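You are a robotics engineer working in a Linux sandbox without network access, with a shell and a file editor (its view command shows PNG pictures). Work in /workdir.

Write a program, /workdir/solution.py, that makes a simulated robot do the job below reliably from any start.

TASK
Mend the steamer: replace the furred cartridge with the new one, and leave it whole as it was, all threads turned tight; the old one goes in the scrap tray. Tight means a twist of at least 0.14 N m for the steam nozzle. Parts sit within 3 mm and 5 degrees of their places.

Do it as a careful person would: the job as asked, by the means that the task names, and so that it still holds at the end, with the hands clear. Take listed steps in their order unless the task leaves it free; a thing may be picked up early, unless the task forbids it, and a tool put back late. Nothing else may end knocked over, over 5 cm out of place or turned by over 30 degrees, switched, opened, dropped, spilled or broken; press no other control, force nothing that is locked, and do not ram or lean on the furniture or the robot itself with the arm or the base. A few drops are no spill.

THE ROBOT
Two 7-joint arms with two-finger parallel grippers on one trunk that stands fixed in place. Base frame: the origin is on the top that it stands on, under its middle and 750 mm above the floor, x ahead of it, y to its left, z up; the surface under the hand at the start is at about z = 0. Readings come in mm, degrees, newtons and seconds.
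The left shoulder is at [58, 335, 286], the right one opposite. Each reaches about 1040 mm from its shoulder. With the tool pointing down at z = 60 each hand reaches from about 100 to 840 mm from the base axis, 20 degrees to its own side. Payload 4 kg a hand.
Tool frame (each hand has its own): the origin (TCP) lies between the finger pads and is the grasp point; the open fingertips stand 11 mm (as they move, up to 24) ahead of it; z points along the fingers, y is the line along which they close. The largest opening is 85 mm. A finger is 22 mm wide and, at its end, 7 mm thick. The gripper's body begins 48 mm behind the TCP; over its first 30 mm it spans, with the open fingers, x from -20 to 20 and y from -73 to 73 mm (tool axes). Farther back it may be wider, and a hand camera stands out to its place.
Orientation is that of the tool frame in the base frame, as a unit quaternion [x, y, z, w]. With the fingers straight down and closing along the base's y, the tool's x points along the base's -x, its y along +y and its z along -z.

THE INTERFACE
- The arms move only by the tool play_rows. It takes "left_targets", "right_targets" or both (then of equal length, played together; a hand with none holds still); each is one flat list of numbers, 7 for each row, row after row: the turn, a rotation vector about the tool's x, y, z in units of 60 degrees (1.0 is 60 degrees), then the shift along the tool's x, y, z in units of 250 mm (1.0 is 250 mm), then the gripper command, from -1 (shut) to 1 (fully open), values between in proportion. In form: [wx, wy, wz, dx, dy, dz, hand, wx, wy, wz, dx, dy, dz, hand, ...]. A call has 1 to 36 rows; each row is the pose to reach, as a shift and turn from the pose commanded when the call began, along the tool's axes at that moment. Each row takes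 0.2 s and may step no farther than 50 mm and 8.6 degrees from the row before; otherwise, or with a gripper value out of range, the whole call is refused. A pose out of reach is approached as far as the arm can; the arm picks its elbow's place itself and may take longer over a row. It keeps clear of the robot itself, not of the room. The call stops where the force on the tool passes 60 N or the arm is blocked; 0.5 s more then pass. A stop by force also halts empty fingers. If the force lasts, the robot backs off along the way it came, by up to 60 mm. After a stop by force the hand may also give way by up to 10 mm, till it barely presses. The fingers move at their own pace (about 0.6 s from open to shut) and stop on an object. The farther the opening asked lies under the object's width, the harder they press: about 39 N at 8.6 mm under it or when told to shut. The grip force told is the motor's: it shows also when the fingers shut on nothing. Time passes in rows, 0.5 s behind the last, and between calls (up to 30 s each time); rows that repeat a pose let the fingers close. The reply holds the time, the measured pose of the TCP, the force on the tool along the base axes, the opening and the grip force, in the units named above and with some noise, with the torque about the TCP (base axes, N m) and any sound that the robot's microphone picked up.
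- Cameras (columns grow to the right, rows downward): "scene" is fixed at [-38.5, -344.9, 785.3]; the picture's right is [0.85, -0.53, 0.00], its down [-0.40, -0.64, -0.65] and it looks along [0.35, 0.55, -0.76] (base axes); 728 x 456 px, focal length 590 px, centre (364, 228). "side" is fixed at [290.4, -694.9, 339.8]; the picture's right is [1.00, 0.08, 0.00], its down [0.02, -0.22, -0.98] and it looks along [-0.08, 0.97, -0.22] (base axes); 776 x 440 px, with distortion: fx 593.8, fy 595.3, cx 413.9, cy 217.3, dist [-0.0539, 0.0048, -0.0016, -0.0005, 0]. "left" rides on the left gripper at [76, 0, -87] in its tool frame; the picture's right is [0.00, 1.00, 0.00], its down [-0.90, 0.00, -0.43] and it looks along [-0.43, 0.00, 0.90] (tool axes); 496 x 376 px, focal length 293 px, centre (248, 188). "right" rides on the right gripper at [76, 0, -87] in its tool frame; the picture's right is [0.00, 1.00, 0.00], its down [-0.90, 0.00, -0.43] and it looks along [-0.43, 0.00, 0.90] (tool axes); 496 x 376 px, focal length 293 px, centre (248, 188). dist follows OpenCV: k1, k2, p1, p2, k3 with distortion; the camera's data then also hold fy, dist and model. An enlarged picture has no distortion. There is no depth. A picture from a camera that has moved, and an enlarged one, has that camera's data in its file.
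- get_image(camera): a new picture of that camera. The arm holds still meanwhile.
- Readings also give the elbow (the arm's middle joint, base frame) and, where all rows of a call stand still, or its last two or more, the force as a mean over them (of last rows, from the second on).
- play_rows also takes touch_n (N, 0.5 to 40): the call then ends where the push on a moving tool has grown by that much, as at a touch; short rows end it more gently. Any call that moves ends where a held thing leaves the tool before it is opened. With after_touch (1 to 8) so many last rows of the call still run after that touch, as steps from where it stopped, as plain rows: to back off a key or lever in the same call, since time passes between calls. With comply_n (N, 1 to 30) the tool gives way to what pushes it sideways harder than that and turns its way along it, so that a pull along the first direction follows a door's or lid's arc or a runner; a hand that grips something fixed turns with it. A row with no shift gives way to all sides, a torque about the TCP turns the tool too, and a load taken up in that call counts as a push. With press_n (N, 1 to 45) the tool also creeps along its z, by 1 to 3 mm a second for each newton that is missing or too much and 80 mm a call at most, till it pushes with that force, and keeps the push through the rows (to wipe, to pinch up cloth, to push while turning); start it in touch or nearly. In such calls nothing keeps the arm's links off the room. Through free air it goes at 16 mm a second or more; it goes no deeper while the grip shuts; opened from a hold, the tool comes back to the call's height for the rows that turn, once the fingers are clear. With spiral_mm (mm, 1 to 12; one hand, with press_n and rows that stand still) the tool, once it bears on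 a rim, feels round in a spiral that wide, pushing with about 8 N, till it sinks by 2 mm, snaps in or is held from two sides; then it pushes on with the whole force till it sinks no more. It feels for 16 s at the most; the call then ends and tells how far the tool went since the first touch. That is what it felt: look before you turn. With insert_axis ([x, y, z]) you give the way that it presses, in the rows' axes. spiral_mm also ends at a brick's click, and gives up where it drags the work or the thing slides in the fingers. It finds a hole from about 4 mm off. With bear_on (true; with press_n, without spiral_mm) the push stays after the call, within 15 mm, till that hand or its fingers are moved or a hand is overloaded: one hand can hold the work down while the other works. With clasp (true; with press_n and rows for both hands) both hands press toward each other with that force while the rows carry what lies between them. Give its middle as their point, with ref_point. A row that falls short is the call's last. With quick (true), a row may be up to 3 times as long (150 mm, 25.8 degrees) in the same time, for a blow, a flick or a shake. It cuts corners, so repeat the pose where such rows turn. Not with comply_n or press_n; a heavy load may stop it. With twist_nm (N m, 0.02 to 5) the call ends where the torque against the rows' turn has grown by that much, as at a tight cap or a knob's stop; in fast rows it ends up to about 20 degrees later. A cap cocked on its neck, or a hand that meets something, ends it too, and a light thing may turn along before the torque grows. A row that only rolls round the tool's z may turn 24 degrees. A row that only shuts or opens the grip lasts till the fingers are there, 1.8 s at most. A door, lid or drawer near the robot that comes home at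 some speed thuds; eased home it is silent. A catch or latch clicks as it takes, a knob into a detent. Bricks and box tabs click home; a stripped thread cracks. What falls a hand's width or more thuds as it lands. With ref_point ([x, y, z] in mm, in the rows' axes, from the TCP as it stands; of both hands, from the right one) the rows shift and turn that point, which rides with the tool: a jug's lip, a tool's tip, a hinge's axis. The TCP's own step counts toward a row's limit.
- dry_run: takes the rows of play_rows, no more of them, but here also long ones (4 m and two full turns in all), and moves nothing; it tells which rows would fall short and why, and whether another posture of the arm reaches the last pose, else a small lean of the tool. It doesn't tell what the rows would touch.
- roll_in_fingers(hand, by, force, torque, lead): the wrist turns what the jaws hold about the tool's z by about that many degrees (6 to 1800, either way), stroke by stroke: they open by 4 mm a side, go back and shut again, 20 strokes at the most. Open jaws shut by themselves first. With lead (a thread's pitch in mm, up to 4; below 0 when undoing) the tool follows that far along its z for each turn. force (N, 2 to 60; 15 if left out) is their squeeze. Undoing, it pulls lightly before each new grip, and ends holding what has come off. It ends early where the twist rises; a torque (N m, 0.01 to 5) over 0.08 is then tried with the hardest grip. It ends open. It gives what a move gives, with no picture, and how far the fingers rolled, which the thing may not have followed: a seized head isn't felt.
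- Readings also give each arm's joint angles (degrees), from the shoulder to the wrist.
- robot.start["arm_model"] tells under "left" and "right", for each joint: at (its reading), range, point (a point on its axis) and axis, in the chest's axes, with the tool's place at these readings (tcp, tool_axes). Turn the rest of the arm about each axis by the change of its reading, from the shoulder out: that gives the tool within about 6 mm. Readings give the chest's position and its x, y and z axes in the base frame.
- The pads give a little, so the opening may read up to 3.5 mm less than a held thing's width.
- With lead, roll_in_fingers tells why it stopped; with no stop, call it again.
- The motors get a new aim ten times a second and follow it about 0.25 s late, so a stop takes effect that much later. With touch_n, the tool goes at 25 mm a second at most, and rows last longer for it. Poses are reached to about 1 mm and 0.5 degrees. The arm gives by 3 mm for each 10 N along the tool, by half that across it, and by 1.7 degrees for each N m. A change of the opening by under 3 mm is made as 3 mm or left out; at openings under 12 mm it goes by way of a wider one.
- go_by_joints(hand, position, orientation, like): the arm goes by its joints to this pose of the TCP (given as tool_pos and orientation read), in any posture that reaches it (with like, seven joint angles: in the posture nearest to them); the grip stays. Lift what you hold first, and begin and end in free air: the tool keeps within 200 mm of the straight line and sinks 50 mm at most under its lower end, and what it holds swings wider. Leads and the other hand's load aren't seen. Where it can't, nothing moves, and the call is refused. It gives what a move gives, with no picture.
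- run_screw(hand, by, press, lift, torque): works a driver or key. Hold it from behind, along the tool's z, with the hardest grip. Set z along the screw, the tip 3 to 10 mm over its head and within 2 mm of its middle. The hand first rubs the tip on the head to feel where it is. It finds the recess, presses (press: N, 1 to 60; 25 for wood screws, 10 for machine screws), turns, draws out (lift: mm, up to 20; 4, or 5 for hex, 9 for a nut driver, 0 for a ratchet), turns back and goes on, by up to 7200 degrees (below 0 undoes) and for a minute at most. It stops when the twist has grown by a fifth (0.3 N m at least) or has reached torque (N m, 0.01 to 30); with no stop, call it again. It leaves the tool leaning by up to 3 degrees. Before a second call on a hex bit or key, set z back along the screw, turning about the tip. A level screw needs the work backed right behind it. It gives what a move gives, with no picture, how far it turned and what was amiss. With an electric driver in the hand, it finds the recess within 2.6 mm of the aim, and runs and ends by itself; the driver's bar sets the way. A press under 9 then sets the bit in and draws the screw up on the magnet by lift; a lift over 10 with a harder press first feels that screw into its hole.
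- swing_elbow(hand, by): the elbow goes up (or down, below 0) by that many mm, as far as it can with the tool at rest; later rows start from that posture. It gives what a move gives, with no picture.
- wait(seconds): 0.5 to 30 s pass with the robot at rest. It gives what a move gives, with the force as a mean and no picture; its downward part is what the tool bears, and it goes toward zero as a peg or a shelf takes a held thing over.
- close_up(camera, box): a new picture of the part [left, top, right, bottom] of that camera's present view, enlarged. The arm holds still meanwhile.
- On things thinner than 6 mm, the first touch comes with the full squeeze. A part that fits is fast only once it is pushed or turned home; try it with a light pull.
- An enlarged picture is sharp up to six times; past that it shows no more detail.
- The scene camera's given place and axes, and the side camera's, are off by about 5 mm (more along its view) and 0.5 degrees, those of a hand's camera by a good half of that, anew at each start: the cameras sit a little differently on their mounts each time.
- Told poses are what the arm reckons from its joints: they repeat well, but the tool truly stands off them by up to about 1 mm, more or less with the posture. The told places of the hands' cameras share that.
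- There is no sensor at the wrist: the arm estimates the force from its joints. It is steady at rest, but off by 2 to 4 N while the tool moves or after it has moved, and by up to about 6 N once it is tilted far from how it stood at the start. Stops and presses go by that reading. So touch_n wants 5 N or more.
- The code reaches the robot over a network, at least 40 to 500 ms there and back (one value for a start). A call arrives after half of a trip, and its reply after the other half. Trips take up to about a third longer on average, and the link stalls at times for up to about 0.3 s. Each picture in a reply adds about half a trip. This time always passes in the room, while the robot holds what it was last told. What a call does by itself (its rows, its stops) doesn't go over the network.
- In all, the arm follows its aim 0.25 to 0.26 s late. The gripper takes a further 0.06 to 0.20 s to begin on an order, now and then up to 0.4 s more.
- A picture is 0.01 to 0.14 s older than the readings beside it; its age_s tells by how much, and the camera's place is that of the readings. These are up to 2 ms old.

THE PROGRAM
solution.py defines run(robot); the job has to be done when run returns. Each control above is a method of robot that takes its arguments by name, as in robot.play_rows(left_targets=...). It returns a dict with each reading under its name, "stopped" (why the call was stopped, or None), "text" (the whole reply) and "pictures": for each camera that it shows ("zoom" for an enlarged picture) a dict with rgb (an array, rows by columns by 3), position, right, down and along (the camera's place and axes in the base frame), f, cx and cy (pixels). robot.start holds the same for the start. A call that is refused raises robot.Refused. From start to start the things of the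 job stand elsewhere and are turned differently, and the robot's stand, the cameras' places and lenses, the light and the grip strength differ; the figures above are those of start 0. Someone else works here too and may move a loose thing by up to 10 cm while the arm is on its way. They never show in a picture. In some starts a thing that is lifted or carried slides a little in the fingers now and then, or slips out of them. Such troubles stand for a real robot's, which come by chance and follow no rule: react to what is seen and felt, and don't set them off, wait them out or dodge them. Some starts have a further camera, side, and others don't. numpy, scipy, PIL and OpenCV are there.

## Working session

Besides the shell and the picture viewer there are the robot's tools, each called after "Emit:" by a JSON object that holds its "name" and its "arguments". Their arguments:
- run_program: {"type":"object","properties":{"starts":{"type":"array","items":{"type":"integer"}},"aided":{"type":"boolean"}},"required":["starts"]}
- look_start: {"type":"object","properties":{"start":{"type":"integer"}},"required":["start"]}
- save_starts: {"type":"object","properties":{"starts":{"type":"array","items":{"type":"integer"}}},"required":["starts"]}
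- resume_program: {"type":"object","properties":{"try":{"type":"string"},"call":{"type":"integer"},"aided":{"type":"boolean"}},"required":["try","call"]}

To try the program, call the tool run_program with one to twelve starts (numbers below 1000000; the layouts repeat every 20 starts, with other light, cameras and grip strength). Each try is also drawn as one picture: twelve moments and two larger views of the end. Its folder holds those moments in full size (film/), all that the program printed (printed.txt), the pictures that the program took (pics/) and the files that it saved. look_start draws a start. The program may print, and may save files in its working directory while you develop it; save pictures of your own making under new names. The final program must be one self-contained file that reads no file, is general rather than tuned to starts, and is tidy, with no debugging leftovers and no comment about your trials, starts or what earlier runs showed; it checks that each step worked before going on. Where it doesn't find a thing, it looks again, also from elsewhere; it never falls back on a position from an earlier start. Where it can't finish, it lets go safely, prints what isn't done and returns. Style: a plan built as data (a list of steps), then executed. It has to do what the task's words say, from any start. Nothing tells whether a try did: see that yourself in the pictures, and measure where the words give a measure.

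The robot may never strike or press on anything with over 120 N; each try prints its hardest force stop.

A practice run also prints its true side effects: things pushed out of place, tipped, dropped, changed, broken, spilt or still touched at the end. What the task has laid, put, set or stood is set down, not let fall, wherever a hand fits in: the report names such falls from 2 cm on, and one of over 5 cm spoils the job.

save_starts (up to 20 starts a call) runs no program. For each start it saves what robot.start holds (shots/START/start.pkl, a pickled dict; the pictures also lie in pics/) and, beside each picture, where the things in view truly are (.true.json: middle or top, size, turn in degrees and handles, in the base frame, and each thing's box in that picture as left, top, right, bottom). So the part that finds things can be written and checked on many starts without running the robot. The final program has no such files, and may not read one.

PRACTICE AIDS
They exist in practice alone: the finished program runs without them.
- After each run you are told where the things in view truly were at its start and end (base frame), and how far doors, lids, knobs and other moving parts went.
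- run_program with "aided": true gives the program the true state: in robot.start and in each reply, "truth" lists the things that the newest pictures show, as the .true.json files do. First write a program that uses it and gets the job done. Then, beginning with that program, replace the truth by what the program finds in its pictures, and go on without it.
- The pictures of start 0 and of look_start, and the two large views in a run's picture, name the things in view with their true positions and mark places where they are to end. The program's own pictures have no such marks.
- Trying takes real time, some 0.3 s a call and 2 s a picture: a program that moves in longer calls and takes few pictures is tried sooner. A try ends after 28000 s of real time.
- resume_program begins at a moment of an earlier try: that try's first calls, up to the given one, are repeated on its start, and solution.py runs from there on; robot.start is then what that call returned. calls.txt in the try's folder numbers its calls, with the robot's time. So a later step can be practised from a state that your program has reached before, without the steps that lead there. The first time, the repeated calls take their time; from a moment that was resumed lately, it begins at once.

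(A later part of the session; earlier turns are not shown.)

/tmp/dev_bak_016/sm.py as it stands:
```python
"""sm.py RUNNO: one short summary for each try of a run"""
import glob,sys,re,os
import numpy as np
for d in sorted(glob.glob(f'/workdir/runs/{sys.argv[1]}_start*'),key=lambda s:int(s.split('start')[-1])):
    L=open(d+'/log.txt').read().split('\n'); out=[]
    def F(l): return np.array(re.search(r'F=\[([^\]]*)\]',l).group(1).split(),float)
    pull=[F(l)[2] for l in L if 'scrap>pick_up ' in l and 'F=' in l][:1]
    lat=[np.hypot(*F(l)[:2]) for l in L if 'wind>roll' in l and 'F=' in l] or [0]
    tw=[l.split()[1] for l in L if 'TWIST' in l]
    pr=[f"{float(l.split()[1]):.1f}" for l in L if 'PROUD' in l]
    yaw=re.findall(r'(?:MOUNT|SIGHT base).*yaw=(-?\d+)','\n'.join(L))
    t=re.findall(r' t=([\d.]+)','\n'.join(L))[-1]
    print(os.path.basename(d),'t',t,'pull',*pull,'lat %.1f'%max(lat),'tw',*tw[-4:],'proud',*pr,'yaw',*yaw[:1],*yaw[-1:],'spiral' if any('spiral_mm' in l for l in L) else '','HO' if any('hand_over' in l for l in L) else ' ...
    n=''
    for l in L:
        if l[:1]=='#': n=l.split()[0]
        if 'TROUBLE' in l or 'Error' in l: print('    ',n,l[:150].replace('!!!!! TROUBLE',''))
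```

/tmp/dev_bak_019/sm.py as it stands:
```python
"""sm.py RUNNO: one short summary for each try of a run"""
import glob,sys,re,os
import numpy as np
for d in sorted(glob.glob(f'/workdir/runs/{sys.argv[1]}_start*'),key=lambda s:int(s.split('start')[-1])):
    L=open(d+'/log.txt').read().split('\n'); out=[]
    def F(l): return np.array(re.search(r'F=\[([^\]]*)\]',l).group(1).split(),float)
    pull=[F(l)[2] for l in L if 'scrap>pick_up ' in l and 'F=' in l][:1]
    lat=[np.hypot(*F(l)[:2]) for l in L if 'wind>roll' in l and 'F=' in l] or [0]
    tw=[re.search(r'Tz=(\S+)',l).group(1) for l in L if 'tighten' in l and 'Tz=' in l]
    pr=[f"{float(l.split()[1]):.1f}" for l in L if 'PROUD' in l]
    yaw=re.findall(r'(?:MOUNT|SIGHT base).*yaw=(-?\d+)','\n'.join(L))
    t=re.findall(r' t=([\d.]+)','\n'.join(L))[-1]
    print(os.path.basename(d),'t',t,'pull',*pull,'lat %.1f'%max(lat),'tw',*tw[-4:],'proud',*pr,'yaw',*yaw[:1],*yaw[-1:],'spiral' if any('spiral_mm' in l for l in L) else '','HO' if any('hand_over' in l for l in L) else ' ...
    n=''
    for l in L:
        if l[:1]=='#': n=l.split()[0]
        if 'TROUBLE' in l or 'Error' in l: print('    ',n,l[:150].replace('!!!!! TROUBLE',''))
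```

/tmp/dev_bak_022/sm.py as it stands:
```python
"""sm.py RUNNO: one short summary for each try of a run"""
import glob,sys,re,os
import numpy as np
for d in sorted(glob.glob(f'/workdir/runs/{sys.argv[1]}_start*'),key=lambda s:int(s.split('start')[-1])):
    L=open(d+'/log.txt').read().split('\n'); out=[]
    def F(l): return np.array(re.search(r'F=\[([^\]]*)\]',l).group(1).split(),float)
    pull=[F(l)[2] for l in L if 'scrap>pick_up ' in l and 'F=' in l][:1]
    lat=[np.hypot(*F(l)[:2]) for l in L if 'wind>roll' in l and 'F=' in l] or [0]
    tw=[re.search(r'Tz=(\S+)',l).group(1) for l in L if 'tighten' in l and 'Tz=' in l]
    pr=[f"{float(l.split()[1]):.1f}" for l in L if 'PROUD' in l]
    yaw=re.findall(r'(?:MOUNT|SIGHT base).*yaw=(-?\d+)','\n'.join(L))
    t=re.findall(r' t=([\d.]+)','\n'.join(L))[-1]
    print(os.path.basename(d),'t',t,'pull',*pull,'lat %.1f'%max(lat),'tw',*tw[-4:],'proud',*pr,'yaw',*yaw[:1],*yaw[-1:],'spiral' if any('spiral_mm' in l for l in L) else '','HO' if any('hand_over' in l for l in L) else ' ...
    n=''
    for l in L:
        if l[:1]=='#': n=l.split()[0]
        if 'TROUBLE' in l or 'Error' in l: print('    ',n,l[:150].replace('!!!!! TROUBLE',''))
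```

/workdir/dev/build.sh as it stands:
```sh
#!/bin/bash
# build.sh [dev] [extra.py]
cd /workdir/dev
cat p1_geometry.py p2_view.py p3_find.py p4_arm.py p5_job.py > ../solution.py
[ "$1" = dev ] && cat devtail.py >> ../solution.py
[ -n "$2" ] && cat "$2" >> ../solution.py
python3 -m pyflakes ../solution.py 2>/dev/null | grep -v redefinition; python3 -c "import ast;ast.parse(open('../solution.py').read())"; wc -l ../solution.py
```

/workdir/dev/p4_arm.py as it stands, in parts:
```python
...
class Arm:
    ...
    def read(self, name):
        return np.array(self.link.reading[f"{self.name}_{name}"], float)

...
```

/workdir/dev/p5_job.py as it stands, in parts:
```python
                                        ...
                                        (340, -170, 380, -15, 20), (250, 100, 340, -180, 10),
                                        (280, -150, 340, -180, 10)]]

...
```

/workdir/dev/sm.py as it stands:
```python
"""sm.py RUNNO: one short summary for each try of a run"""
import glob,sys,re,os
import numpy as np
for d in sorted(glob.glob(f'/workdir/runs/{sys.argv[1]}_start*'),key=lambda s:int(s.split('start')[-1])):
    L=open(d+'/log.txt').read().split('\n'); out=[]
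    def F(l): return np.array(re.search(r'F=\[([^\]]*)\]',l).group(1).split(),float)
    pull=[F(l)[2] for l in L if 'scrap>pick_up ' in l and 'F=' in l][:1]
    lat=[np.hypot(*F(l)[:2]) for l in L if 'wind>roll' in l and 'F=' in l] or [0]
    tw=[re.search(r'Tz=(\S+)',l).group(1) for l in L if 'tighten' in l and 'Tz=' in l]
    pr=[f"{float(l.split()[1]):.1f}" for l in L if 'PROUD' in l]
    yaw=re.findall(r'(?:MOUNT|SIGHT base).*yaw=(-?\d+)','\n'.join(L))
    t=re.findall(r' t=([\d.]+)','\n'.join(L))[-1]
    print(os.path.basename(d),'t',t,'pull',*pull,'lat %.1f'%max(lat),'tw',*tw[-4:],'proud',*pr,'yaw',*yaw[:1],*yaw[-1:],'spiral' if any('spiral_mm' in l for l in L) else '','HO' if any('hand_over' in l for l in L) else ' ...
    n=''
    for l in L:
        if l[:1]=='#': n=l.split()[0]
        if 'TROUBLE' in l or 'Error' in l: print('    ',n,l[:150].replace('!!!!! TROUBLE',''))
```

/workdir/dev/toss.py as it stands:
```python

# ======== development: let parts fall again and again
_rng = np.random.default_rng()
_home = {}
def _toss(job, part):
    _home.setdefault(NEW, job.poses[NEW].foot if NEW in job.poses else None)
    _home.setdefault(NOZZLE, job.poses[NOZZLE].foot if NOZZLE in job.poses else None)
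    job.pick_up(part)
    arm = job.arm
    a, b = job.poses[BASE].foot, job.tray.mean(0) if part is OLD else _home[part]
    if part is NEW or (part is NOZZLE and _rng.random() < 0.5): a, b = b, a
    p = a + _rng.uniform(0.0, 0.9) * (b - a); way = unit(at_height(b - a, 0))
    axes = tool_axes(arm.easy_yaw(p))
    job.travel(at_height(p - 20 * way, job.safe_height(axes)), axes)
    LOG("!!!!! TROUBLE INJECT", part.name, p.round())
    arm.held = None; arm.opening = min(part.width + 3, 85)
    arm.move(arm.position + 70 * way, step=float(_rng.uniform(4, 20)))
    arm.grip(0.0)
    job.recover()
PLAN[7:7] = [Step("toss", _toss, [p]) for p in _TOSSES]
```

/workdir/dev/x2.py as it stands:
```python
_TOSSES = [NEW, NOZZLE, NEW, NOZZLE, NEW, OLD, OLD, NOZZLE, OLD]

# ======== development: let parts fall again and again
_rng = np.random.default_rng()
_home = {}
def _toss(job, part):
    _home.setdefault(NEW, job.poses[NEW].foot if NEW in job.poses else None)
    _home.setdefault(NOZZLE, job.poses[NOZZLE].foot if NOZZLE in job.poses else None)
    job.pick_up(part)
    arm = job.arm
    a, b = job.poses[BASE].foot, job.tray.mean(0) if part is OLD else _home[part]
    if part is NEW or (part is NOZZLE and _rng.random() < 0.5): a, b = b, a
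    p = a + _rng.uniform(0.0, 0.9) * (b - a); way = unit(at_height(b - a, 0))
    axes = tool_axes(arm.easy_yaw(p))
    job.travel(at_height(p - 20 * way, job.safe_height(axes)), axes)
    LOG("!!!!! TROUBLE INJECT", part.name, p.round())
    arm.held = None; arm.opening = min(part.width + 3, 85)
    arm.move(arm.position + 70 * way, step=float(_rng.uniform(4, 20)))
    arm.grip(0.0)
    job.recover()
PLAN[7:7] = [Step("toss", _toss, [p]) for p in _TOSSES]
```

```bash
cd /workdir/dev; grep -n -E "SIGHT|CHOICE|TROUBLE| pic " ../runs/037_start96/log.txt | awk -F: '$1>0' | grep -n "nowhere" | head -3; n=$(grep -n "nowhere" ../runs/037_start96/log.txt | head -1 | cut -d: -f1); sed -n "$((n-30)),$((n))p" ../runs/037_start96/log.txt | cut -c1-170; ls ../runs/037_start96/pics | wc -l
```

```text
259:695:!!!!! TROUBLE the nozzle is nowhere to be seen
314:757:!!!!! TROUBLE the nozzle is nowhere to be seen
369:819:!!!!! TROUBLE the nozzle is nowhere to be seen
#488 screw_on>put_on>over_steamer>pick_up>grasp>line_up>known>find>search r t=827.2 p=[ 340.2 -169.9  380.7] e=[0.2 0.1 0.7] y=-15 l=[ 5.09 19.18] F=[-1.2  0.8 -1.3] Tz=-
#489 pic screw_on>put_on>over_steamer>pick_up>grasp>line_up>known>find>search
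#490 pic screw_on>put_on>over_steamer>pick_up>grasp>line_up>known>find>search>part_in>sight
   SIGHT nozzle False 75 0.61 0.61 TRUE c=[484.0, -463.0, 28.0] tilt=90 yaw=151.0
#491 pic screw_on>put_on>over_steamer>pick_up>grasp>line_up>known>find>search>part_in>sight
   SIGHT nozzle False 81 0.65 0.65 TRUE c=[484.0, -463.0, 28.0] tilt=90 yaw=151.0
#492 pic screw_on>put_on>over_steamer>pick_up>grasp>line_up>known>find>search>part_in>sight
   SIGHT nozzle False 81 0.22 0.46 TRUE c=[484.0, -463.0, 28.0] tilt=90 yaw=151.0
#493 pic screw_on>put_on>over_steamer>pick_up>grasp>line_up>known>find>search>part_in>sight
   SIGHT nozzle False 81 0.33 0.45 TRUE c=[484.0, -463.0, 28.0] tilt=90 yaw=151.0
#495 screw_on>put_on>over_steamer>pick_up>grasp>line_up>known>find>search r t=840.8 p=[249.7 100.3 340. ] e=[-0.3  0.3  0. ] y=180 l=[ -0.13 -10.21] F=[-1.9 -0.4 -1.2] Tz
#496 pic screw_on>put_on>over_steamer>pick_up>grasp>line_up>known>find>search
#497 pic screw_on>put_on>over_steamer>pick_up>grasp>line_up>known>find>search>part_in>sight
   SIGHT nozzle False 61 0.4 0.4 TRUE c=[484.0, -463.0, 28.0] tilt=90 yaw=151.0
#498 pic screw_on>put_on>over_steamer>pick_up>grasp>line_up>known>find>search>part_in>sight
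   SIGHT nozzle False 81 0.26 0.37 TRUE c=[484.0, -463.0, 28.0] tilt=90 yaw=151.0
#499 pic screw_on>put_on>over_steamer>pick_up>grasp>line_up>known>find>search>part_in>sight
   SIGHT nozzle False 81 0.23 0.34 TRUE c=[484.0, -463.0, 28.0] tilt=90 yaw=151.0
#500 pic screw_on>put_on>over_steamer>pick_up>grasp>line_up>known>find>search>part_in>sight
   SIGHT nozzle False 81 0.14 0.41 TRUE c=[484.0, -463.0, 28.0] tilt=90 yaw=151.0
#501 screw_on>put_on>over_steamer>pick_up>grasp>line_up>known>find>search r t=850.3 p=[ 279.7 -150.8  340.3] e=[-0.3 -0.8  0.3] y=-180 l=[  0.23 -10.1 ] F=[-1.5  2.2 -1.4
#502 pic screw_on>put_on>over_steamer>pick_up>grasp>line_up>known>find>search
#503 pic screw_on>put_on>over_steamer>pick_up>grasp>line_up>known>find>search>part_in>sight
   SIGHT nozzle False 81 0.47 0.47 TRUE c=[484.0, -463.0, 28.0] tilt=90 yaw=151.0
#504 pic screw_on>put_on>over_steamer>pick_up>grasp>line_up>known>find>search>part_in>sight
   SIGHT nozzle False 81 0.25 0.45 TRUE c=[484.0, -463.0, 28.0] tilt=90 yaw=151.0
#505 pic screw_on>put_on>over_steamer>pick_up>grasp>line_up>known>find>search>part_in>sight
   SIGHT nozzle False 3 0.22 0.22 TRUE c=[484.0, -463.0, 28.0] tilt=90 yaw=151.0
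#506 pic screw_on>put_on>over_steamer>pick_up>grasp>line_up>known>find>search>part_in>sight
   SIGHT nozzle False 11 0.0 0.0 TRUE c=[484.0, -463.0, 28.0] tilt=90 yaw=151.0
!!!!! TROUBLE the nozzle is nowhere to be seen
822
```

```bash
cd /workdir/dev; python3 - <<'E'
s=open('p5_job.py').read()
old="""                                        (280, -150, 340, -180, 10)]]"""
new="""                                        (280, -150, 340, -180, 10), (420, -380, 360, -90, 10)]]"""
assert old in s; s=s.replace(old,new)
open('p5_job.py','w').write(s)
E
(echo '_TOSSES = [OLD, NEW, OLD, NOZZLE]'; cat toss.py) > x2.py; ./build.sh dev x2.py
```

```text
1741 ../solution.py
```

Emit:
{"name": "run_program", "arguments": {"starts": [94,97,96,83,88,91], "aided": true}}

```text
start 94: the program ran to its end; ended at 675 s after 428 calls; force stops 0; side effects: none; picture: runs/038_start94/film.png
truly, at the start (base frame, mm): cap steamer middle [234.0, -9.0, 36.0], turned -103.0 degrees; new cartridge middle [188.0, 118.0, 17.0], turned -33.0 degrees; steam dome middle [234.0, -9.0, 105.0], turned -103.0 degrees; scrap tray top [356.0, 256.0, 4.0], turned -106.0 degrees; cap steamer leaflet middle [556.0, 34.0, 133.0], turned -84.0 degrees; box lid middle [263.0, 508.0, 100.0], turned -88.0 degrees; spray bottle trigger middle [587.0, -451.0, 225.0], turned to -0.0 degrees (shut 0.0, open 20.0); scrap tray middle [356.0, 256.0, 15.0], turned -106.0 degrees; baseball cap middle [294.0, 505.0, 74.0], its own corners [[165.0, 584.0, 38.0], [165.0, 441.0, 27.0], [373.0, 430.0, 60.0], [370.0, 566.0, 82.0]], 71% lying open; storage box middle [263.0, 508.0, 50.0], turned -88.0 degrees; baseball cap middle [272.0, 514.0, 49.0], its own corners [[123.0, 580.0, 15.0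], [133.0, 430.0, 13.0], [343.0, 438.0, 15.0], [400.0, 607.0, 62.0]], 68% lying open; cartridge board middle [213.0, 212.0, 12.0], turned -117.0 degrees; spray bottle middle [600.0, -485.0, 135.0], turned -70.0 degrees
truly, at the end (base frame, mm): cap steamer middle [234.0, -9.0, 36.0], turned -103.0 degrees; new cartridge middle [235.0, -8.0, 62.0], turned 54.0 degrees; steam nozzle middle [234.0, -9.0, 86.0], turned 65.0 degrees; steam dome middle [234.0, -9.0, 105.0], turned -108.0 degrees; furred cartridge middle [357.0, 258.0, 39.0], turned -140.0 degrees; scrap tray top [357.0, 258.0, 4.0], turned -107.0 degrees; box lid middle [263.0, 508.0, 100.0], turned -88.0 degrees; lid of the empty box middle [495.0, -665.0, 100.0], turned -92.0 degrees; baseball cap middle [294.0, 505.0, 74.0], its own corners [[165.0, 584.0, 38.0], [165.0, 441.0, 27.0], [373.0, 430.0, 60.0], [370.0, 566.0, 82.0]], 71% lying open; spray bottle trigger middle [587.0, -451.0, 225.0], turned to -0.0 degrees (shut 0.0, open 20.0); storage box middle [263.0, 508.0, 50.0], turned -88.0 degrees; lint roller roll middle [222.0, -607.0, 26.0], turned to 0.0 degrees (shut 0.0, open 360.0); baseball cap middle [272.0, 514.0, 49.0], its own corners [[123.0, 580.0, 15.0], [133.0, 430.0, 13.0], [343.0, 438.0, 15.0], [400.0, 607.0, 62.0]], 68% lying open; lint roller middle [215.0, -658.0, 26.0], turned 82.0 degrees; empty storage box middle [495.0, -665.0, 50.0], turned -92.0 degrees; sponge middle [390.0, -485.0, 16.0]
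truly, parts that move: spray bottle trigger turns from 0 (shut) to 20 (open) degrees: -0 at the start, -0 to -0 on the way, -0 at the end; lint roller roll turns from 0 (shut) to 360 (open) degrees: 0 at the start, 0 to 0 on the way, 0 at the end
toss: the new cartridge has slipped out of the fingers
The steamer is mended.

start 97: the program ran to its end; ended at 749 s after 473 calls; force stops 0; side effects: none; picture: runs/038_start97/film.png
truly, at the start (base frame, mm): cap steamer middle [281.0, -44.0, 36.0], turned -149.0 degrees; new cartridge middle [264.0, 249.0, 43.0], turned -88.0 degrees; steam dome middle [281.0, -44.0, 105.0], turned -149.0 degrees; scrap tray top [370.0, 254.0, 4.0], turned -97.0 degrees; scrap tray middle [370.0, 254.0, 15.0], turned -97.0 degrees; cap steamer leaflet middle [547.0, 1.0, 133.0], turned -88.0 degrees; cartridge board middle [226.0, 229.0, 12.0], turned -107.0 degrees; box lid middle [263.0, 508.0, 100.0], turned -88.0 degrees; baseball cap middle [294.0, 505.0, 74.0], its own corners [[165.0, 584.0, 38.0], [165.0, 441.0, 27.0], [373.0, 430.0, 60.0], [370.0, 566.0, 82.0]], 71% lying open; storage box middle [263.0, 508.0, 50.0], turned -88.0 degrees; baseball cap middle [272.0, 514.0, 49.0], its own corners [[123.0, 580.0, 15.0], [133.0, 430.0, 13.0], [343.0, 438.0, 15.0], [400.0, 607.0, 62.0]], 68% lying open; baseball cap middle [269.0, 514.0, 46.0], its own corners [[133.0, 586.0, 6.0], [139.0, 432.0, 6.0], [347.0, 453.0, 14.0], [348.0, 589.0, 16.0]], 70% lying open; spray bottle middle [600.0, -485.0, 135.0], turned -70.0 degrees
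truly, at the end (base frame, mm): cap steamer middle [281.0, -43.0, 36.0], turned -149.0 degrees; new cartridge middle [282.0, -44.0, 62.0], turned 75.0 degrees; steam dome middle [281.0, -43.0, 105.0], turned -149.0 degrees; furred cartridge middle [371.0, 254.0, 39.0], turned 101.0 degrees; scrap tray top [370.0, 255.0, 4.0], turned -97.0 degrees; box lid middle [263.0, 508.0, 100.0], turned -88.0 degrees; lid of the empty box middle [495.0, -665.0, 100.0], turned -92.0 degrees; baseball cap middle [294.0, 505.0, 74.0], its own corners [[165.0, 584.0, 38.0], [165.0, 441.0, 27.0], [373.0, 430.0, 60.0], [370.0, 566.0, 82.0]], 71% lying open; storage box middle [263.0, 508.0, 50.0], turned -88.0 degrees; lint roller roll middle [222.0, -607.0, 26.0], turned to 0.0 degrees (shut 0.0, open 360.0); baseball cap middle [272.0, 514.0, 49.0], its own corners [[123.0, 580.0, 15.0], [133.0, 430.0, 13.0], [343.0, 438.0, 15.0], [400.0, 607.0, 62.0]], 68% lying open; lint roller middle [215.0, -658.0, 26.0], turned 82.0 degrees; baseball cap middle [269.0, 514.0, 46.0], its own corners [[133.0, 586.0, 6.0], [139.0, 432.0, 6.0], [347.0, 453.0, 14.0], [348.0, 589.0, 16.0]], 70% lying open; empty storage box middle [495.0, -665.0, 50.0], turned -92.0 degrees; sponge middle [390.0, -485.0, 16.0]; cap brush middle [209.0, -428.0, 16.0], turned -62.0 degrees
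truly, parts that move: lint roller roll turns from 0 (shut) to 360 (open) degrees: 0 at the start, 0 to 0 on the way, 0 at the end
push the new cartridge home: the new cartridge has slipped out of the fingers
The steamer is mended.

start 96: the program ran to its end; ended at 972 s after 594 calls; force stops 0; side effects: old cartridge was dropped, not set down; new cartridge was dropped, not set down; picture: runs/038_start96/film.png
truly, at the start (base frame, mm): cap steamer middle [291.0, -40.0, 36.0], turned -88.0 degrees; new cartridge middle [237.0, 292.0, 17.0], turned 169.0 degrees; steam dome middle [291.0, -40.0, 105.0], turned -88.0 degrees; scrap tray top [346.0, 290.0, 4.0], turned -78.0 degrees; cap steamer leaflet middle [546.0, 98.0, 133.0], turned -95.0 degrees; scrap tray middle [346.0, 290.0, 15.0], turned -78.0 degrees; box lid middle [263.0, 508.0, 100.0], turned -88.0 degrees; spray bottle trigger middle [587.0, -451.0, 225.0], turned to -0.0 degrees (shut 0.0, open 20.0); baseball cap middle [294.0, 505.0, 74.0], its own corners [[165.0, 584.0, 38.0], [165.0, 441.0, 27.0], [373.0, 430.0, 60.0], [370.0, 566.0, 82.0]], 71% lying open; storage box middle [263.0, 508.0, 50.0], turned -88.0 degrees; cartridge board middle [201.0, 190.0, 12.0], turned -99.0 degrees; baseball cap middle [272.0, 514.0, 49.0], its own corners [[123.0, 580.0, 15.0], [133.0, 430.0, 13.0], [343.0, 438.0, 15.0], [400.0, 607.0, 62.0]], 68% lying open
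truly, at the end (base frame, mm): 
truly, parts that move: spray bottle trigger turns from 0 (shut) to 20 (open) degrees: -0 at the start, -0 to -0 on the way, -0 at the end; lint roller roll turns from 0 (shut) to 360 (open) degrees: 0 at the start, 0 to 0 on the way, 0 at the end
screw the nozzle on tight: there is no way to take the nozzle
screw the nozzle on tight: there is no way to take the nozzle
screw the nozzle on tight: there is no way to take the nozzle
screw the nozzle on tight: there is no way to take the nozzle
screw the nozzle on tight: there is no way to take the nozzle
screw the nozzle on tight: there is no way to take the nozzle
The steamer is mended.

start 83: the program ran to its end; ended at 1290 s after 721 calls; force stops 0; side effects: old cartridge was dropped, not set down; steam nozzle was dropped, not set down; new cartridge was dropped, not set down; picture: runs/038_start83/film.png
truly, at the start (base frame, mm): cap steamer middle [257.0, -61.0, 36.0], turned -94.0 degrees; new cartridge middle [294.0, 150.0, 17.0], turned 85.0 degrees; steam dome middle [257.0, -61.0, 105.0], turned -94.0 degrees; scrap tray top [367.0, 302.0, 4.0], turned -78.0 degrees; cap steamer leaflet middle [567.0, 41.0, 133.0], turned -93.0 degrees; scrap tray middle [367.0, 302.0, 15.0], turned -78.0 degrees; box lid middle [263.0, 508.0, 100.0], turned -88.0 degrees; cartridge board middle [197.0, 181.0, 12.0], turned -97.0 degrees; spray bottle middle [600.0, -485.0, 135.0], turned -70.0 degrees; baseball cap middle [294.0, 505.0, 74.0], its own corners [[165.0, 584.0, 38.0], [165.0, 441.0, 27.0], [373.0, 430.0, 60.0], [370.0, 566.0, 82.0]], 71% lying open; sponge middle [390.0, -485.0, 16.0]
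truly, at the end (base frame, mm): cap steamer middle [257.0, -61.0, 36.0], turned -95.0 degrees; new cartridge middle [257.0, -60.0, 62.0], turned -43.0 degrees; steam dome middle [257.0, -61.0, 105.0], turned -92.0 degrees; furred cartridge middle [368.0, 302.0, 39.0], turned -40.0 degrees; scrap tray top [367.0, 303.0, 4.0], turned -78.0 degrees; box lid middle [263.0, 508.0, 100.0], turned -88.0 degrees; lid of the empty box middle [495.0, -665.0, 100.0], turned -92.0 degrees; baseball cap middle [294.0, 505.0, 74.0], its own corners [[165.0, 584.0, 38.0], [165.0, 441.0, 27.0], [373.0, 430.0, 60.0], [370.0, 566.0, 82.0]], 71% lying open; storage box middle [263.0, 508.0, 50.0], turned -88.0 degrees; lint roller roll middle [222.0, -607.0, 26.0], turned to 0.0 degrees (shut 0.0, open 360.0); baseball cap middle [272.0, 514.0, 49.0], its own corners [[123.0, 580.0, 15.0], [133.0, 430.0, 13.0], [343.0, 438.0, 15.0], [400.0, 607.0, 62.0]], 68% lying open; lint roller middle [215.0, -658.0, 26.0], turned 82.0 degrees; empty storage box middle [495.0, -665.0, 50.0], turned -92.0 degrees; sponge middle [390.0, -485.0, 16.0]; cap brush middle [209.0, -428.0, 16.0], turned -62.0 degrees; spray bottle middle [600.0, -485.0, 135.0], turned -70.0 degrees
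truly, parts that move: lint roller roll turns from 0 (shut) to 360 (open) degrees: 0 at the start, 0 to 0 on the way, 0 at the end; spray bottle trigger turns from 0 (shut) to 20 (open) degrees: -0 at the start, -0 to -0 on the way, -0 at the end
toss: the new cartridge has slipped out of the fingers
push the new cartridge home: the fingers met something on their way to the new cartridge
push the new cartridge home: the fingers shut to 80 mm, not on the new cartridge
push the new cartridge home: the fingers shut to 80 mm, not on the new cartridge
push the new cartridge home: the new cartridge has slipped out of the fingers
screw the nozzle on tight: the nozzle does not stay where it was seen
screw the nozzle on tight: the nozzle does not stay where it was seen
screw the nozzle on tight: the nozzle does not stay where it was seen
screw the nozzle on tight: the nozzle does not stay where it was seen
The steamer is mended.

start 88: the program ran to its end; ended at 1057 s after 557 calls; force stops 0; side effects: new cartridge was dropped, not set down; old cartridge was dropped, not set down; picture: runs/038_start88/film.png
truly, at the start (base frame, mm): cap steamer middle [248.0, -69.0, 36.0], turned -127.0 degrees; new cartridge middle [299.0, 211.0, 33.0], turned -58.0 degrees; steam dome middle [248.0, -69.0, 105.0], turned -127.0 degrees; scrap tray top [370.0, 256.0, 4.0], turned -85.0 degrees; cap steamer leaflet middle [542.0, 85.0, 133.0], turned -91.0 degrees; scrap tray middle [370.0, 256.0, 15.0], turned -85.0 degrees; cartridge board middle [225.0, 198.0, 12.0], turned -92.0 degrees; box lid middle [263.0, 508.0, 100.0], turned -88.0 degrees; spray bottle middle [600.0, -485.0, 135.0], turned -70.0 degrees; baseball cap middle [294.0, 505.0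, 74.0], its own corners [[165.0, 584.0, 38.0], [165.0, 441.0, 27.0], [373.0, 430.0, 60.0], [370.0, 566.0, 82.0]], 71% lying open; sponge middle [390.0, -485.0, 16.0]; storage box middle [263.0, 508.0, 50.0], turned -88.0 degrees; baseball cap middle [272.0, 514.0, 49.0], its own corners [[123.0, 580.0, 15.0], [133.0, 430.0, 13.0], [343.0, 438.0, 15.0], [400.0, 607.0, 62.0]], 68% lying open; cap brush middle [209.0, -428.0, 16.0], turned -62.0 degrees
truly, at the end (base frame, mm): 
truly, parts that move: lint roller roll turns from 0 (shut) to 360 (open) degrees: 0 at the start, 0 to 0 on the way, 0 at the end; spray bottle trigger turns from 0 (shut) to 20 (open) degrees: -0 at the start, -0 to -0 on the way, -0 at the end
push the new cartridge home: the fingers met something on their way to the new cartridge
screw the nozzle on tight: there is no way to take the nozzle
The steamer is mended.

start 91: the program ran to its end; ended at 813 s after 499 calls; force stops 0; side effects: none; picture: runs/038_start91/film.png
truly, at the start (base frame, mm): cap steamer middle [268.0, -17.0, 36.0], turned -86.0 degrees; new cartridge middle [247.0, 246.0, 43.0], turned -82.0 degrees; steam dome middle [268.0, -17.0, 105.0], turned -86.0 degrees; scrap tray top [377.0, 283.0, 4.0], turned -76.0 degrees; cap steamer leaflet middle [568.0, 9.0, 133.0], turned -92.0 degrees; scrap tray middle [377.0, 283.0, 15.0], turned -76.0 degrees; box lid middle [263.0, 508.0, 100.0], turned -88.0 degrees; cartridge board middle [247.0, 246.0, 12.0], turned -82.0 degrees; baseball cap middle [294.0, 505.0, 74.0], its own corners [[165.0, 584.0, 38.0], [165.0, 441.0, 27.0], [373.0, 430.0, 60.0], [370.0, 566.0, 82.0]], 71% lying open; storage box middle [263.0, 508.0, 50.0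], turned -88.0 degrees; spray bottle middle [600.0, -485.0, 135.0], turned -70.0 degrees
truly, at the end (base frame, mm): cap steamer middle [268.0, -17.0, 36.0], turned -86.0 degrees; new cartridge middle [268.0, -18.0, 62.0], turned 15.0 degrees; steam dome middle [268.0, -17.0, 105.0], turned -86.0 degrees; furred cartridge middle [377.0, 283.0, 39.0], turned 121.0 degrees; scrap tray top [377.0, 283.0, 4.0], turned -76.0 degrees; box lid middle [263.0, 508.0, 100.0], turned -88.0 degrees; lid of the empty box middle [495.0, -665.0, 100.0], turned -92.0 degrees; baseball cap middle [294.0, 505.0, 74.0], its own corners [[165.0, 584.0, 38.0], [165.0, 441.0, 27.0], [373.0, 430.0, 60.0], [370.0, 566.0, 82.0]], 71% lying open; storage box middle [263.0, 508.0, 50.0], turned -88.0 degrees; lint roller roll middle [222.0, -607.0, 26.0], turned to 0.0 degrees (shut 0.0, open 360.0); baseball cap middle [272.0, 514.0, 49.0], its own corners [[123.0, 580.0, 15.0], [133.0, 430.0, 13.0], [343.0, 438.0, 15.0], [400.0, 607.0, 62.0]], 68% lying open; lint roller middle [215.0, -658.0, 26.0], turned 82.0 degrees; baseball cap middle [269.0, 514.0, 46.0], its own corners [[133.0, 586.0, 6.0], [139.0, 432.0, 6.0], [347.0, 453.0, 14.0], [348.0, 589.0, 16.0]], 70% lying open; empty storage box middle [495.0, -665.0, 50.0], turned -92.0 degrees; sponge middle [390.0, -485.0, 16.0]; cap brush middle [209.0, -428.0, 16.0], turned -62.0 degrees
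truly, parts that move: lint roller roll turns from 0 (shut) to 360 (open) degrees: 0 at the start, 0 to 0 on the way, 0 at the end
The steamer is mended.
```

```bash
cd /workdir/dev; python3 sm.py 038 | cut -c1-200 | grep -v INJECT | head -40; f=../runs/038_start83/log.txt; n=$(grep -n "does not stay" $f | head -1 | cut -d: -f1); sed -n "$((n-50)),$((n+60))p" $f | grep -E "SIGHT|CHOICE|TROUBLE" | cut -c1-170
```

```text
038_start83 t 1283.5 pull lat 5.7 tw 0.17 0.5 0.68 0.0 proud -0.1 yaw -94 -94  HO pop thud thud snap
     #150  the new cartridge has slipped out of the fingers
     #320  the fingers met something on their way to the new cartridge
     #330  the fingers shut to 80 mm, not on the new cartridge
     #342  the fingers shut to 80 mm, not on the new cartridge
     #378  the new cartridge has slipped out of the fingers
     #480  the nozzle does not stay where it was seen
     #506  the nozzle does not stay where it was seen
     #532  the nozzle does not stay where it was seen
     #558  the nozzle does not stay where it was seen
038_start88 t 1050.4 pull lat 3.5 tw 0.29 0.39 0.83 -0.04 proud 0.0 yaw -127 -127 spiral HO pop thud thud thud snap
     #294  the fingers met something on their way to the new cartridge
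     #405  there is no way to take the nozzle
038_start91 t 808.6 pull lat 4.0 tw 0.62 0.41 0.44 -0.01 proud -0.7 yaw -86 -86 spiral HO pop thud thud snap
038_start94 t 669.6 pull lat 4.9 tw 0.11 0.21 0.69 -0.13 proud -0.3 yaw -103 -103  HO pop thud snap
     #151  the new cartridge has slipped out of the fingers
038_start96 t 967.9 pull lat 3.9 tw 0.31 0.45 0.92 0.09 proud -0.5 yaw -88 -88  HO pop thud thud thud snap
     #347  there is no way to take the nozzle
     #366  there is no way to take the nozzle
     #384  there is no way to take the nozzle
     #402  there is no way to take the nozzle
     #420  there is no way to take the nozzle
     #438  there is no way to take the nozzle
038_start97 t 744.6 pull lat 5.3 tw 0.29 0.69 1.04 0.0 proud 0.2 yaw -149 -149  HO pop thud snap
     #278  the new cartridge has slipped out of the fingers
   SIGHT nozzle False 59 0.41 0.41 TRUE c=[462.0, 160.0, 26.0] tilt=162 yaw=129.0
   SIGHT nozzle False 47 0.23 0.31 TRUE c=[462.0, 160.0, 26.0] tilt=162 yaw=129.0
   SIGHT nozzle False 3 0.2 0.2 TRUE c=[462.0, 160.0, 26.0] tilt=162 yaw=129.0
   SIGHT nozzle False 81 0.16 0.36 TRUE c=[462.0, 160.0, 26.0] tilt=162 yaw=129.0
   SIGHT nozzle True 1 0.88 0.88 [467.37 158.42  21.57] tilt=157.4 TRUE c=[462.0, 160.0, 26.0] tilt=162 yaw=129.0
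   CHOICE get near the nozzle right -13.2 [466.35 158.59 165.  ] opening 56.0 tilt 0
   SIGHT nozzle True 81 0.79 0.79 [462.22 159.59  26.39] tilt=162.5 TRUE c=[462.0, 160.0, 26.0] tilt=162 yaw=129.0
   CHOICE take the nozzle right 12.2 [448.85 161.32  49.3 ] opening 76.5 tilt 47
   SIGHT nozzle True 81 0.78 0.78 [463.89 153.95  26.63] tilt=149.6 TRUE c=[462.0, 160.0, 26.0] tilt=162 yaw=129.0
   CHOICE take the nozzle right 14.7 [448.62 162.48  46.64] opening 76.5 tilt 56
   SIGHT nozzle True 71 0.76 0.76 [461.61 159.71  26.31] tilt=163.4 TRUE c=[462.0, 160.0, 26.0] tilt=162 yaw=129.0
   CHOICE take the nozzle right 9.2 [448.52 160.68  49.42] opening 76.5 tilt 47
   SIGHT nozzle True 81 0.79 0.79 [463.72 154.59  27.11] tilt=150.0 TRUE c=[462.0, 160.0, 26.0] tilt=162 yaw=129.0
   CHOICE take the nozzle right 11.4 [448.15 162.29  47.23] opening 76.5 tilt 56
   SIGHT nozzle True 81 0.76 0.76 [461.28 159.83  26.14] tilt=163.2 TRUE c=[462.0, 160.0, 26.0] tilt=162 yaw=129.0
   CHOICE take the nozzle right 8.4 [448.1  160.69  49.21] opening 76.5 tilt 47
   SIGHT nozzle True 81 0.78 0.78 [464.   154.65  27.18] tilt=149.6 TRUE c=[462.0, 160.0, 26.0] tilt=162 yaw=129.0
!!!!! TROUBLE the nozzle does not stay where it was seen
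   CHOICE take the nozzle right 12.0 [448.2  162.15  47.2 ] opening 76.5 tilt 56
   SIGHT nozzle True 81 0.76 0.76 [461.73 159.86  26.01] tilt=163.3 TRUE c=[462.0, 160.0, 26.0] tilt=162 yaw=129.0
   CHOICE take the nozzle right 8.7 [448.58 160.72  49.09] opening 76.5 tilt 47
   SIGHT nozzle True 1 0.81 0.81 [463.21 154.78  26.93] tilt=151.7 TRUE c=[462.0, 160.0, 26.0] tilt=162 yaw=129.0
   CHOICE take the nozzle right 10.9 [448.2  162.27  47.55] opening 76.5 tilt 54
   SIGHT nozzle True 81 0.74 0.74 [461.69 159.67  25.98] tilt=163.2 TRUE c=[462.0, 160.0, 26.0] tilt=162 yaw=129.0
   CHOICE take the nozzle right 8.6 [448.5  160.46  49.04] opening 76.5 tilt 47
   SIGHT nozzle True 1 0.81 0.81 [463.83 154.84  26.88] tilt=150.0 TRUE c=[462.0, 160.0, 26.0] tilt=162 yaw=129.0
   CHOICE take the nozzle right 11.8 [447.99 161.94  47.01] opening 76.5 tilt 56
   SIGHT nozzle True 81 0.73 0.73 [461.5  159.71  25.98] tilt=163.3 TRUE c=[462.0, 160.0, 26.0] tilt=162 yaw=129.0
!!!!! TROUBLE the nozzle does not stay where it was seen
   CHOICE take the nozzle right 8.8 [448.36 160.67  49.07] opening 76.5 tilt 47
   SIGHT nozzle True 1 0.81 0.81 [463.57 154.63  26.97] tilt=150.5 TRUE c=[462.0, 160.0, 26.0] tilt=162 yaw=129.0
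   CHOICE take the nozzle right 10.9 [448.14 162.17  47.26] opening 76.5 tilt 56
   SIGHT nozzle True 81 0.75 0.75 [461.61 159.92  26.05] tilt=163.3 TRUE c=[462.0, 160.0, 26.0] tilt=162 yaw=129.0
   CHOICE take the nozzle right 9.3 [448.47 160.98  49.13] opening 76.5 tilt 47
```

```bash
cd /workdir/dev; f=../runs/038_start96/log.txt; n=$(grep -n "no way to take" $f | head -1 | cut -d: -f1); sed -n "$((n-30)),$((n+400))p" $f | grep -E "SIGHT|CHOICE|TROUBLE" | cut -c1-170 | head -30
```

```text
   SIGHT nozzle False 75 0.52 0.52 TRUE c=[211.0, 49.0, 27.0] tilt=89 yaw=-136.0
   SIGHT nozzle False 81 0.34 0.34 TRUE c=[211.0, 49.0, 27.0] tilt=89 yaw=-136.0
   SIGHT nozzle False 73 0.28 0.28 TRUE c=[211.0, 49.0, 27.0] tilt=89 yaw=-136.0
   SIGHT nozzle False 65 0.08 0.24 TRUE c=[211.0, 49.0, 27.0] tilt=89 yaw=-136.0
   SIGHT nozzle False 57 0.39 0.42 TRUE c=[211.0, 49.0, 27.0] tilt=89 yaw=-136.0
   SIGHT nozzle False 81 0.62 0.62 TRUE c=[211.0, 49.0, 27.0] tilt=89 yaw=-136.0
   SIGHT nozzle False 81 0.06 0.43 TRUE c=[211.0, 49.0, 27.0] tilt=89 yaw=-136.0
   SIGHT nozzle False 3 0.24 0.24 TRUE c=[211.0, 49.0, 27.0] tilt=89 yaw=-136.0
   SIGHT nozzle False 81 0.11 0.31 TRUE c=[211.0, 49.0, 27.0] tilt=89 yaw=-136.0
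   SIGHT nozzle True 81 0.59 0.72 [213.98  44.63  27.04] tilt=88.7 TRUE c=[211.0, 49.0, 27.0] tilt=89 yaw=-136.0
   CHOICE get near the nozzle right -13.3 [215.8   42.63 165.  ] opening 56.0 tilt 0
   SIGHT nozzle True 81 0.71 0.71 [211.94  46.47  25.8 ] tilt=86.0 TRUE c=[211.0, 49.0, 27.0] tilt=89 yaw=-136.0
!!!!! TROUBLE there is no way to take the nozzle
   SIGHT nozzle False 81 0.65 0.65 TRUE c=[211.0, 49.0, 27.0] tilt=89 yaw=-136.0
   SIGHT nozzle False 71 0.32 0.54 TRUE c=[211.0, 49.0, 27.0] tilt=89 yaw=-136.0
   SIGHT nozzle False 81 0.2 0.47 TRUE c=[211.0, 49.0, 27.0] tilt=89 yaw=-136.0
   SIGHT nozzle False 81 0.38 0.38 TRUE c=[211.0, 49.0, 27.0] tilt=89 yaw=-136.0
   SIGHT nozzle False 57 0.42 0.43 TRUE c=[211.0, 49.0, 27.0] tilt=89 yaw=-136.0
   SIGHT nozzle False 81 0.64 0.64 TRUE c=[211.0, 49.0, 27.0] tilt=89 yaw=-136.0
   SIGHT nozzle False 81 0.22 0.38 TRUE c=[211.0, 49.0, 27.0] tilt=89 yaw=-136.0
   SIGHT nozzle False 65 0.0 0.23 TRUE c=[211.0, 49.0, 27.0] tilt=89 yaw=-136.0
   SIGHT nozzle False 77 0.1 0.31 TRUE c=[211.0, 49.0, 27.0] tilt=89 yaw=-136.0
   SIGHT nozzle True 81 0.56 0.8 [213.55  44.51  26.46] tilt=89.7 TRUE c=[211.0, 49.0, 27.0] tilt=89 yaw=-136.0
   CHOICE get near the nozzle right -13.3 [215.37  42.52 165.  ] opening 56.0 tilt 0
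   SIGHT nozzle True 81 0.65 0.65 [212.75  45.11  25.26] tilt=88.8 TRUE c=[211.0, 49.0, 27.0] tilt=89 yaw=-136.0
!!!!! TROUBLE there is no way to take the nozzle
   SIGHT nozzle False 71 0.35 0.54 TRUE c=[211.0, 49.0, 27.0] tilt=89 yaw=-136.0
   SIGHT nozzle False 81 0.1 0.63 TRUE c=[211.0, 49.0, 27.0] tilt=89 yaw=-136.0
   SIGHT nozzle False 81 0.29 0.55 TRUE c=[211.0, 49.0, 27.0] tilt=89 yaw=-136.0
   SIGHT nozzle False 81 0.38 0.38 TRUE c=[211.0, 49.0, 27.0] tilt=89 yaw=-136.0
```

```bash
cd /workdir/runs; ls 038_start94; for d in 033_* 035_* 038_*; do grep -E "SIGHT dome|HOLD dome|PROUD" $d/log.txt | grep -o "yaw=[-0-9.]*" | tr '\n' ' ' | sed 's/yaw=//g; s/\.0//g' | cut -c1-150; echo " $d"; done | head -30
```

```text
calls.txt
film
film.png
log.txt
pics
printed.txt
rec.pkl
solution.py
-104 -104 -104 -104 -104 -104 -104 -104 -104 167 -104 -104 -104 -104 
 033_start60
-120 -120 -120 -120 -120 -120 -120 -120 -120 -120 -120 -120 -120 -2 -120 -120 -120 -120 
 033_start61
-38 -38 -38 -38 -38 -38 -38 -38 -38 42 -38 -38 -38 -37 -37 -37 -35 
 033_start62
-94 -94 -94 -94 -94 -94 -94 -94 -94 -94 -95 -95 -95 55 -95 -95 -95 -94 
 033_start63
-54 -54 -54 -54 -54 -54 -54 -54 -54 -54 -54 -54 -54 0 -54 -54 -54 -54 
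 033_start64
-49 -49 -49 -49 -49 -49 -49 -49 -49 -49 -49 -49 -49 -113 -49 -49 -49 -49 
 033_start65
-102 -102 -102 -102 -102 -102 -102 -102 -102 -102 -103 -102 176 -102 -102 -102 -102 
 033_start66
-73 -73 -73 -73 -73 -73 -73 -73 -73 -73 -70 -70 -70 128 -70 -70 -70 -70 
 033_start67
-127 -127 -127 -127 -127 -127 -127 -127 -127 -127 -127 -127 -127 -116 -127 -127 -127 -127 
 033_start68
-131 -131 -131 -131 -131 -131 -131 -131 -131 -131 -131 145 -131 -131 -131 -131 
 033_start69
-100 -100 -100 -100 -100 -100 -100 -100 -100 -100 -100 -100 -100 -84 -100 -100 -100 -100 
 035_start70
-86 -86 -86 -86 -86 -86 -86 -86 -86 -97 -86 -86 -86 -86 
 035_start71
-54 -54 -54 -54 -54 -54 -54 -54 -54 64 -54 -54 -54 -53 
 035_start72
-101 -101 -101 -101 -101 -101 -101 -101 -101 -101 -101 7 -101 -101 -101 -101 
 035_start73
-103 -103 -103 -103 -103 -103 -103 -103 -103 -103 40 -103 -103 -103 -105 
 035_start74
```

```bash
cd /workdir/runs; grep -E "SIGHT dome|HOLD dome|PROUD|CHOICE.*dome|TROUBLE" 038_start94/log.txt | cut -c1-60,150-260 | sed 's/  */ /g' | tail -22; grep -E "SIGHT dome|HOLD dome" 038_start94/log.txt | grep -o "yaw=[-0-9.]*" | tr '\n' ' '; grep "press_on" 038_start94/log.txt | grep " r t=" | sed 's/[a-z_>]*>\([a-z_]*>[a-z_]*\) /\1 /' | cut -c1-170 | tail -16
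```

```text
 SIGHT dome True 1 1.0 1.0 [237.51 -6.73 105. ] tilt=0.0
 CHOICE get near the dome right -13.0 [234.62 -9.41 196. 
 SIGHT dome True 1 1.0 1.0 [234.97 -9.06 105. ] tilt=0.0
 CHOICE take the dome right -14.0 [234.97 -9.06 162. ] o
 SIGHT dome True 1 0.99 0.99 [235.19 -9.23 105. ] tilt=0
 SIGHT dome True 1 0.94 0.94 [234.89 -9.59 105. ] tilt=0
 HOLD dome 1 0.96 [ -0.17 -0.07 109.7 ] [-0. 0. -1.] -> -10.0, 178.0] tilt=0 yaw=-103.0
 CHOICE set down the dome right -14.0 [ 319.93 -229.65 10
 HOLD dome 1 0.94 [ 0.58 0.01 109.73] [-0.01 0. -1. c=[317.0, -230.0, 178.0] tilt=3 yaw=-107.0
 SIGHT dome True 1 1.0 1.0 [ 323.3 -227.32 53.2 ] tilt=
!!!!! TROUBLE INJECT old cartridge [251. 25. 4.]
!!!!! TROUBLE the new cartridge has slipped out of the finge
!!!!! TROUBLE INJECT new cartridge [209. 137. 20.]
!!!!! TROUBLE INJECT old cartridge [249. 22. 4.]
!!!!! TROUBLE INJECT nozzle [285. 22. 0.]
 PROUD -0.29999999999999716 TRUE c=[235.0, -8.0, 62.0] til
 CHOICE get near the dome right -12.8 [ 323.12 -227.45 16
 SIGHT dome True 1 1.0 1.0 [ 322.76 -227.05 53.13] tilt=
 CHOICE take the dome right -14.0 [ 322.63 -227.04 110.13
 SIGHT dome True 1 0.99 0.99 [ 322.8 -227.26 53.11] til
 SIGHT dome True 1 0.96 0.96 [ 322.64 -227.58 53.46] til
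 HOLD dome 1 0.97 [ -0.93 0.28 110.14] [ 0.01 -0. -1. .0, -162.0, 178.0] tilt=0 yaw=-108.0
yaw=-103.0 yaw=-103.0 yaw=-103.0 yaw=-103.0 yaw=-103.0 yaw=-103.0 yaw=-103.0 yaw=-103.0 yaw=-103.0 yaw=-103.0 yaw=-107.0 yaw=-108.0 yaw=-108.0 yaw=-108.0 yaw=-108.0 yaw=-108.0 #401 line_up>travel r t=623.7 p=[ 322.3 -226.8  180.8] e=[-0.16  0.22  0.67] y=-158 l=[-0.32 -0.18] F=[ 0.6 -0.4 -0.1] Tz=-0.25 w=49.3 q7=-63  
#403 pick_up>grasp r t=624.7 p=[ 322.3 -226.9  180.7] e=[-0.08  0.39  0.59] y=-158 l=[-0.32 -0.18] F=[ 0.7 -0.5 -0.1] Tz=-0.24 w=49.3 q7=-63  
#404 grasp>feel r t=628.1 p=[ 322.5 -227.3  110.4] e=[-0.11 -0.03  0.29] y=-158 l=[-0.34 -0.07] F=[1.8 0.9 1.1] Tz=-0.06 w=49.3 q7=-70 {'touch_n': 10.0} 
#406 shut_on>grip r t=630.0 p=[ 322.8 -227.2  110.6] e=[0.21 0.08 0.44] y=-158 l=[ 0.04 -0.22] F=[0.4 1.3 1.2] Tz=0.01 w=26.4 q7=-70  
#407 pick_up>lift r t=632.1 p=[ 322.8 -226.9  126.3] e=[0.18 0.35 0.14] y=-158 l=[-0.07 -0.25] F=[ 0.3  0.1 -2. ] Tz=-0.25 w=26.4 q7=-69  
#408 pick_up>lift r t=634.9 p=[ 322.9 -227.4  170.7] e=[ 0.22 -0.21  0.54] y=-158 l=[-0.07 -0.25] F=[ 0.  -0.5 -1.4] Tz=-0.14 w=26.4 q7=-64  
#409 lift>rise r t=636.5 p=[ 322.4 -227.1  236.8] e=[-0.32  0.12  1.  ] y=-158 l=[-0.07 -0.25] F=[ 0.7 -1.4 -2. ] Tz=-0.33 w=26.4 q7=-58  
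#411 visit>travel r t=637.9 p=[ 296.6 -161.8  235.7] e=[-1.    0.12 -0.1 ] y=-158 l=[-0.07 -0.25] F=[ 1.7  1.  -2.5] Tz=-0.12 w=26.4 q7=-66  
#414 lower_onto>travel r t=640.2 p=[234.   -9.4 235.5] e=[-0.13  0.39 -0.05] y=-158 l=[-0.09 -0.13] F=[ 1.6 -0.5 -1.4] Tz=-0.09 w=26.4 q7=-82  
#415 travel>feel r t=643.2 p=[233.7  -9.9 177.6] e=[-0.43 -0.11  0.16] y=-158 l=[-0.09 -0.13] F=[-0.4  0.6  0. ] Tz=0.18 w=26.4 q7=-86 {'touch_n': 10.0} 
#416 lower_onto>feel r t=645.8 p=[234.8  -9.2 163.9] e=[0.67 0.59 9.46] y=-158 l=[-0.09 -0.13] F=[ 1.8 -0.3  2.4] Tz=0.01 w=26.4 q7=-87 {'touch_n': 10.0} ["stopped in row
#417 lower_onto>feel r t=647.7 p=[234.5  -9.5 164.1] e=[0.19 0.13 7.17] y=-158 l=[-0.09 -0.13] F=[0.5 0.9 0.2] Tz=-0.04 w=26.4 q7=-87 {'touch_n': 10.0} ["stopped in row 6
#418 put_on>bear r t=650.3 p=[234.8  -8.9 162.2] e=[ 0.3  0.6 -1.9] y=-158 l=[-0.   -0.58] F=[ 0.2 -3.1 22.7] Tz=0.0 w=26.4 q7=-87 {'press_n': 25} ['heard: snap']
#419 put_on>bear r t=652.9 p=[234.8  -8.9 162.2] e=[0. 0. 0.] y=-158 l=[-0.   -0.58] F=[ 0.  -3.2 22.7] Tz=0.01 w=26.4 q7=-87 {'press_n': 25} 
#420 let_go>grip r t=654.5 p=[234.8  -9.  162.1] e=[ 0.  -0.1 -0.1] y=-158 l=[-0.02 -0.47] F=[-0.5  0.8  0.5] Tz=-0.02 w=48.4 q7=-87  
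#421 put_on>release r t=656.0 p=[233.6  -9.3 222.6] e=[-0.49 -0.4  -9.6 ] y=-158 l=[0.09 0.13] F=[-0.5 -0.1 -1.4] Tz=-0.24 w=48.4 q7=-81  
```

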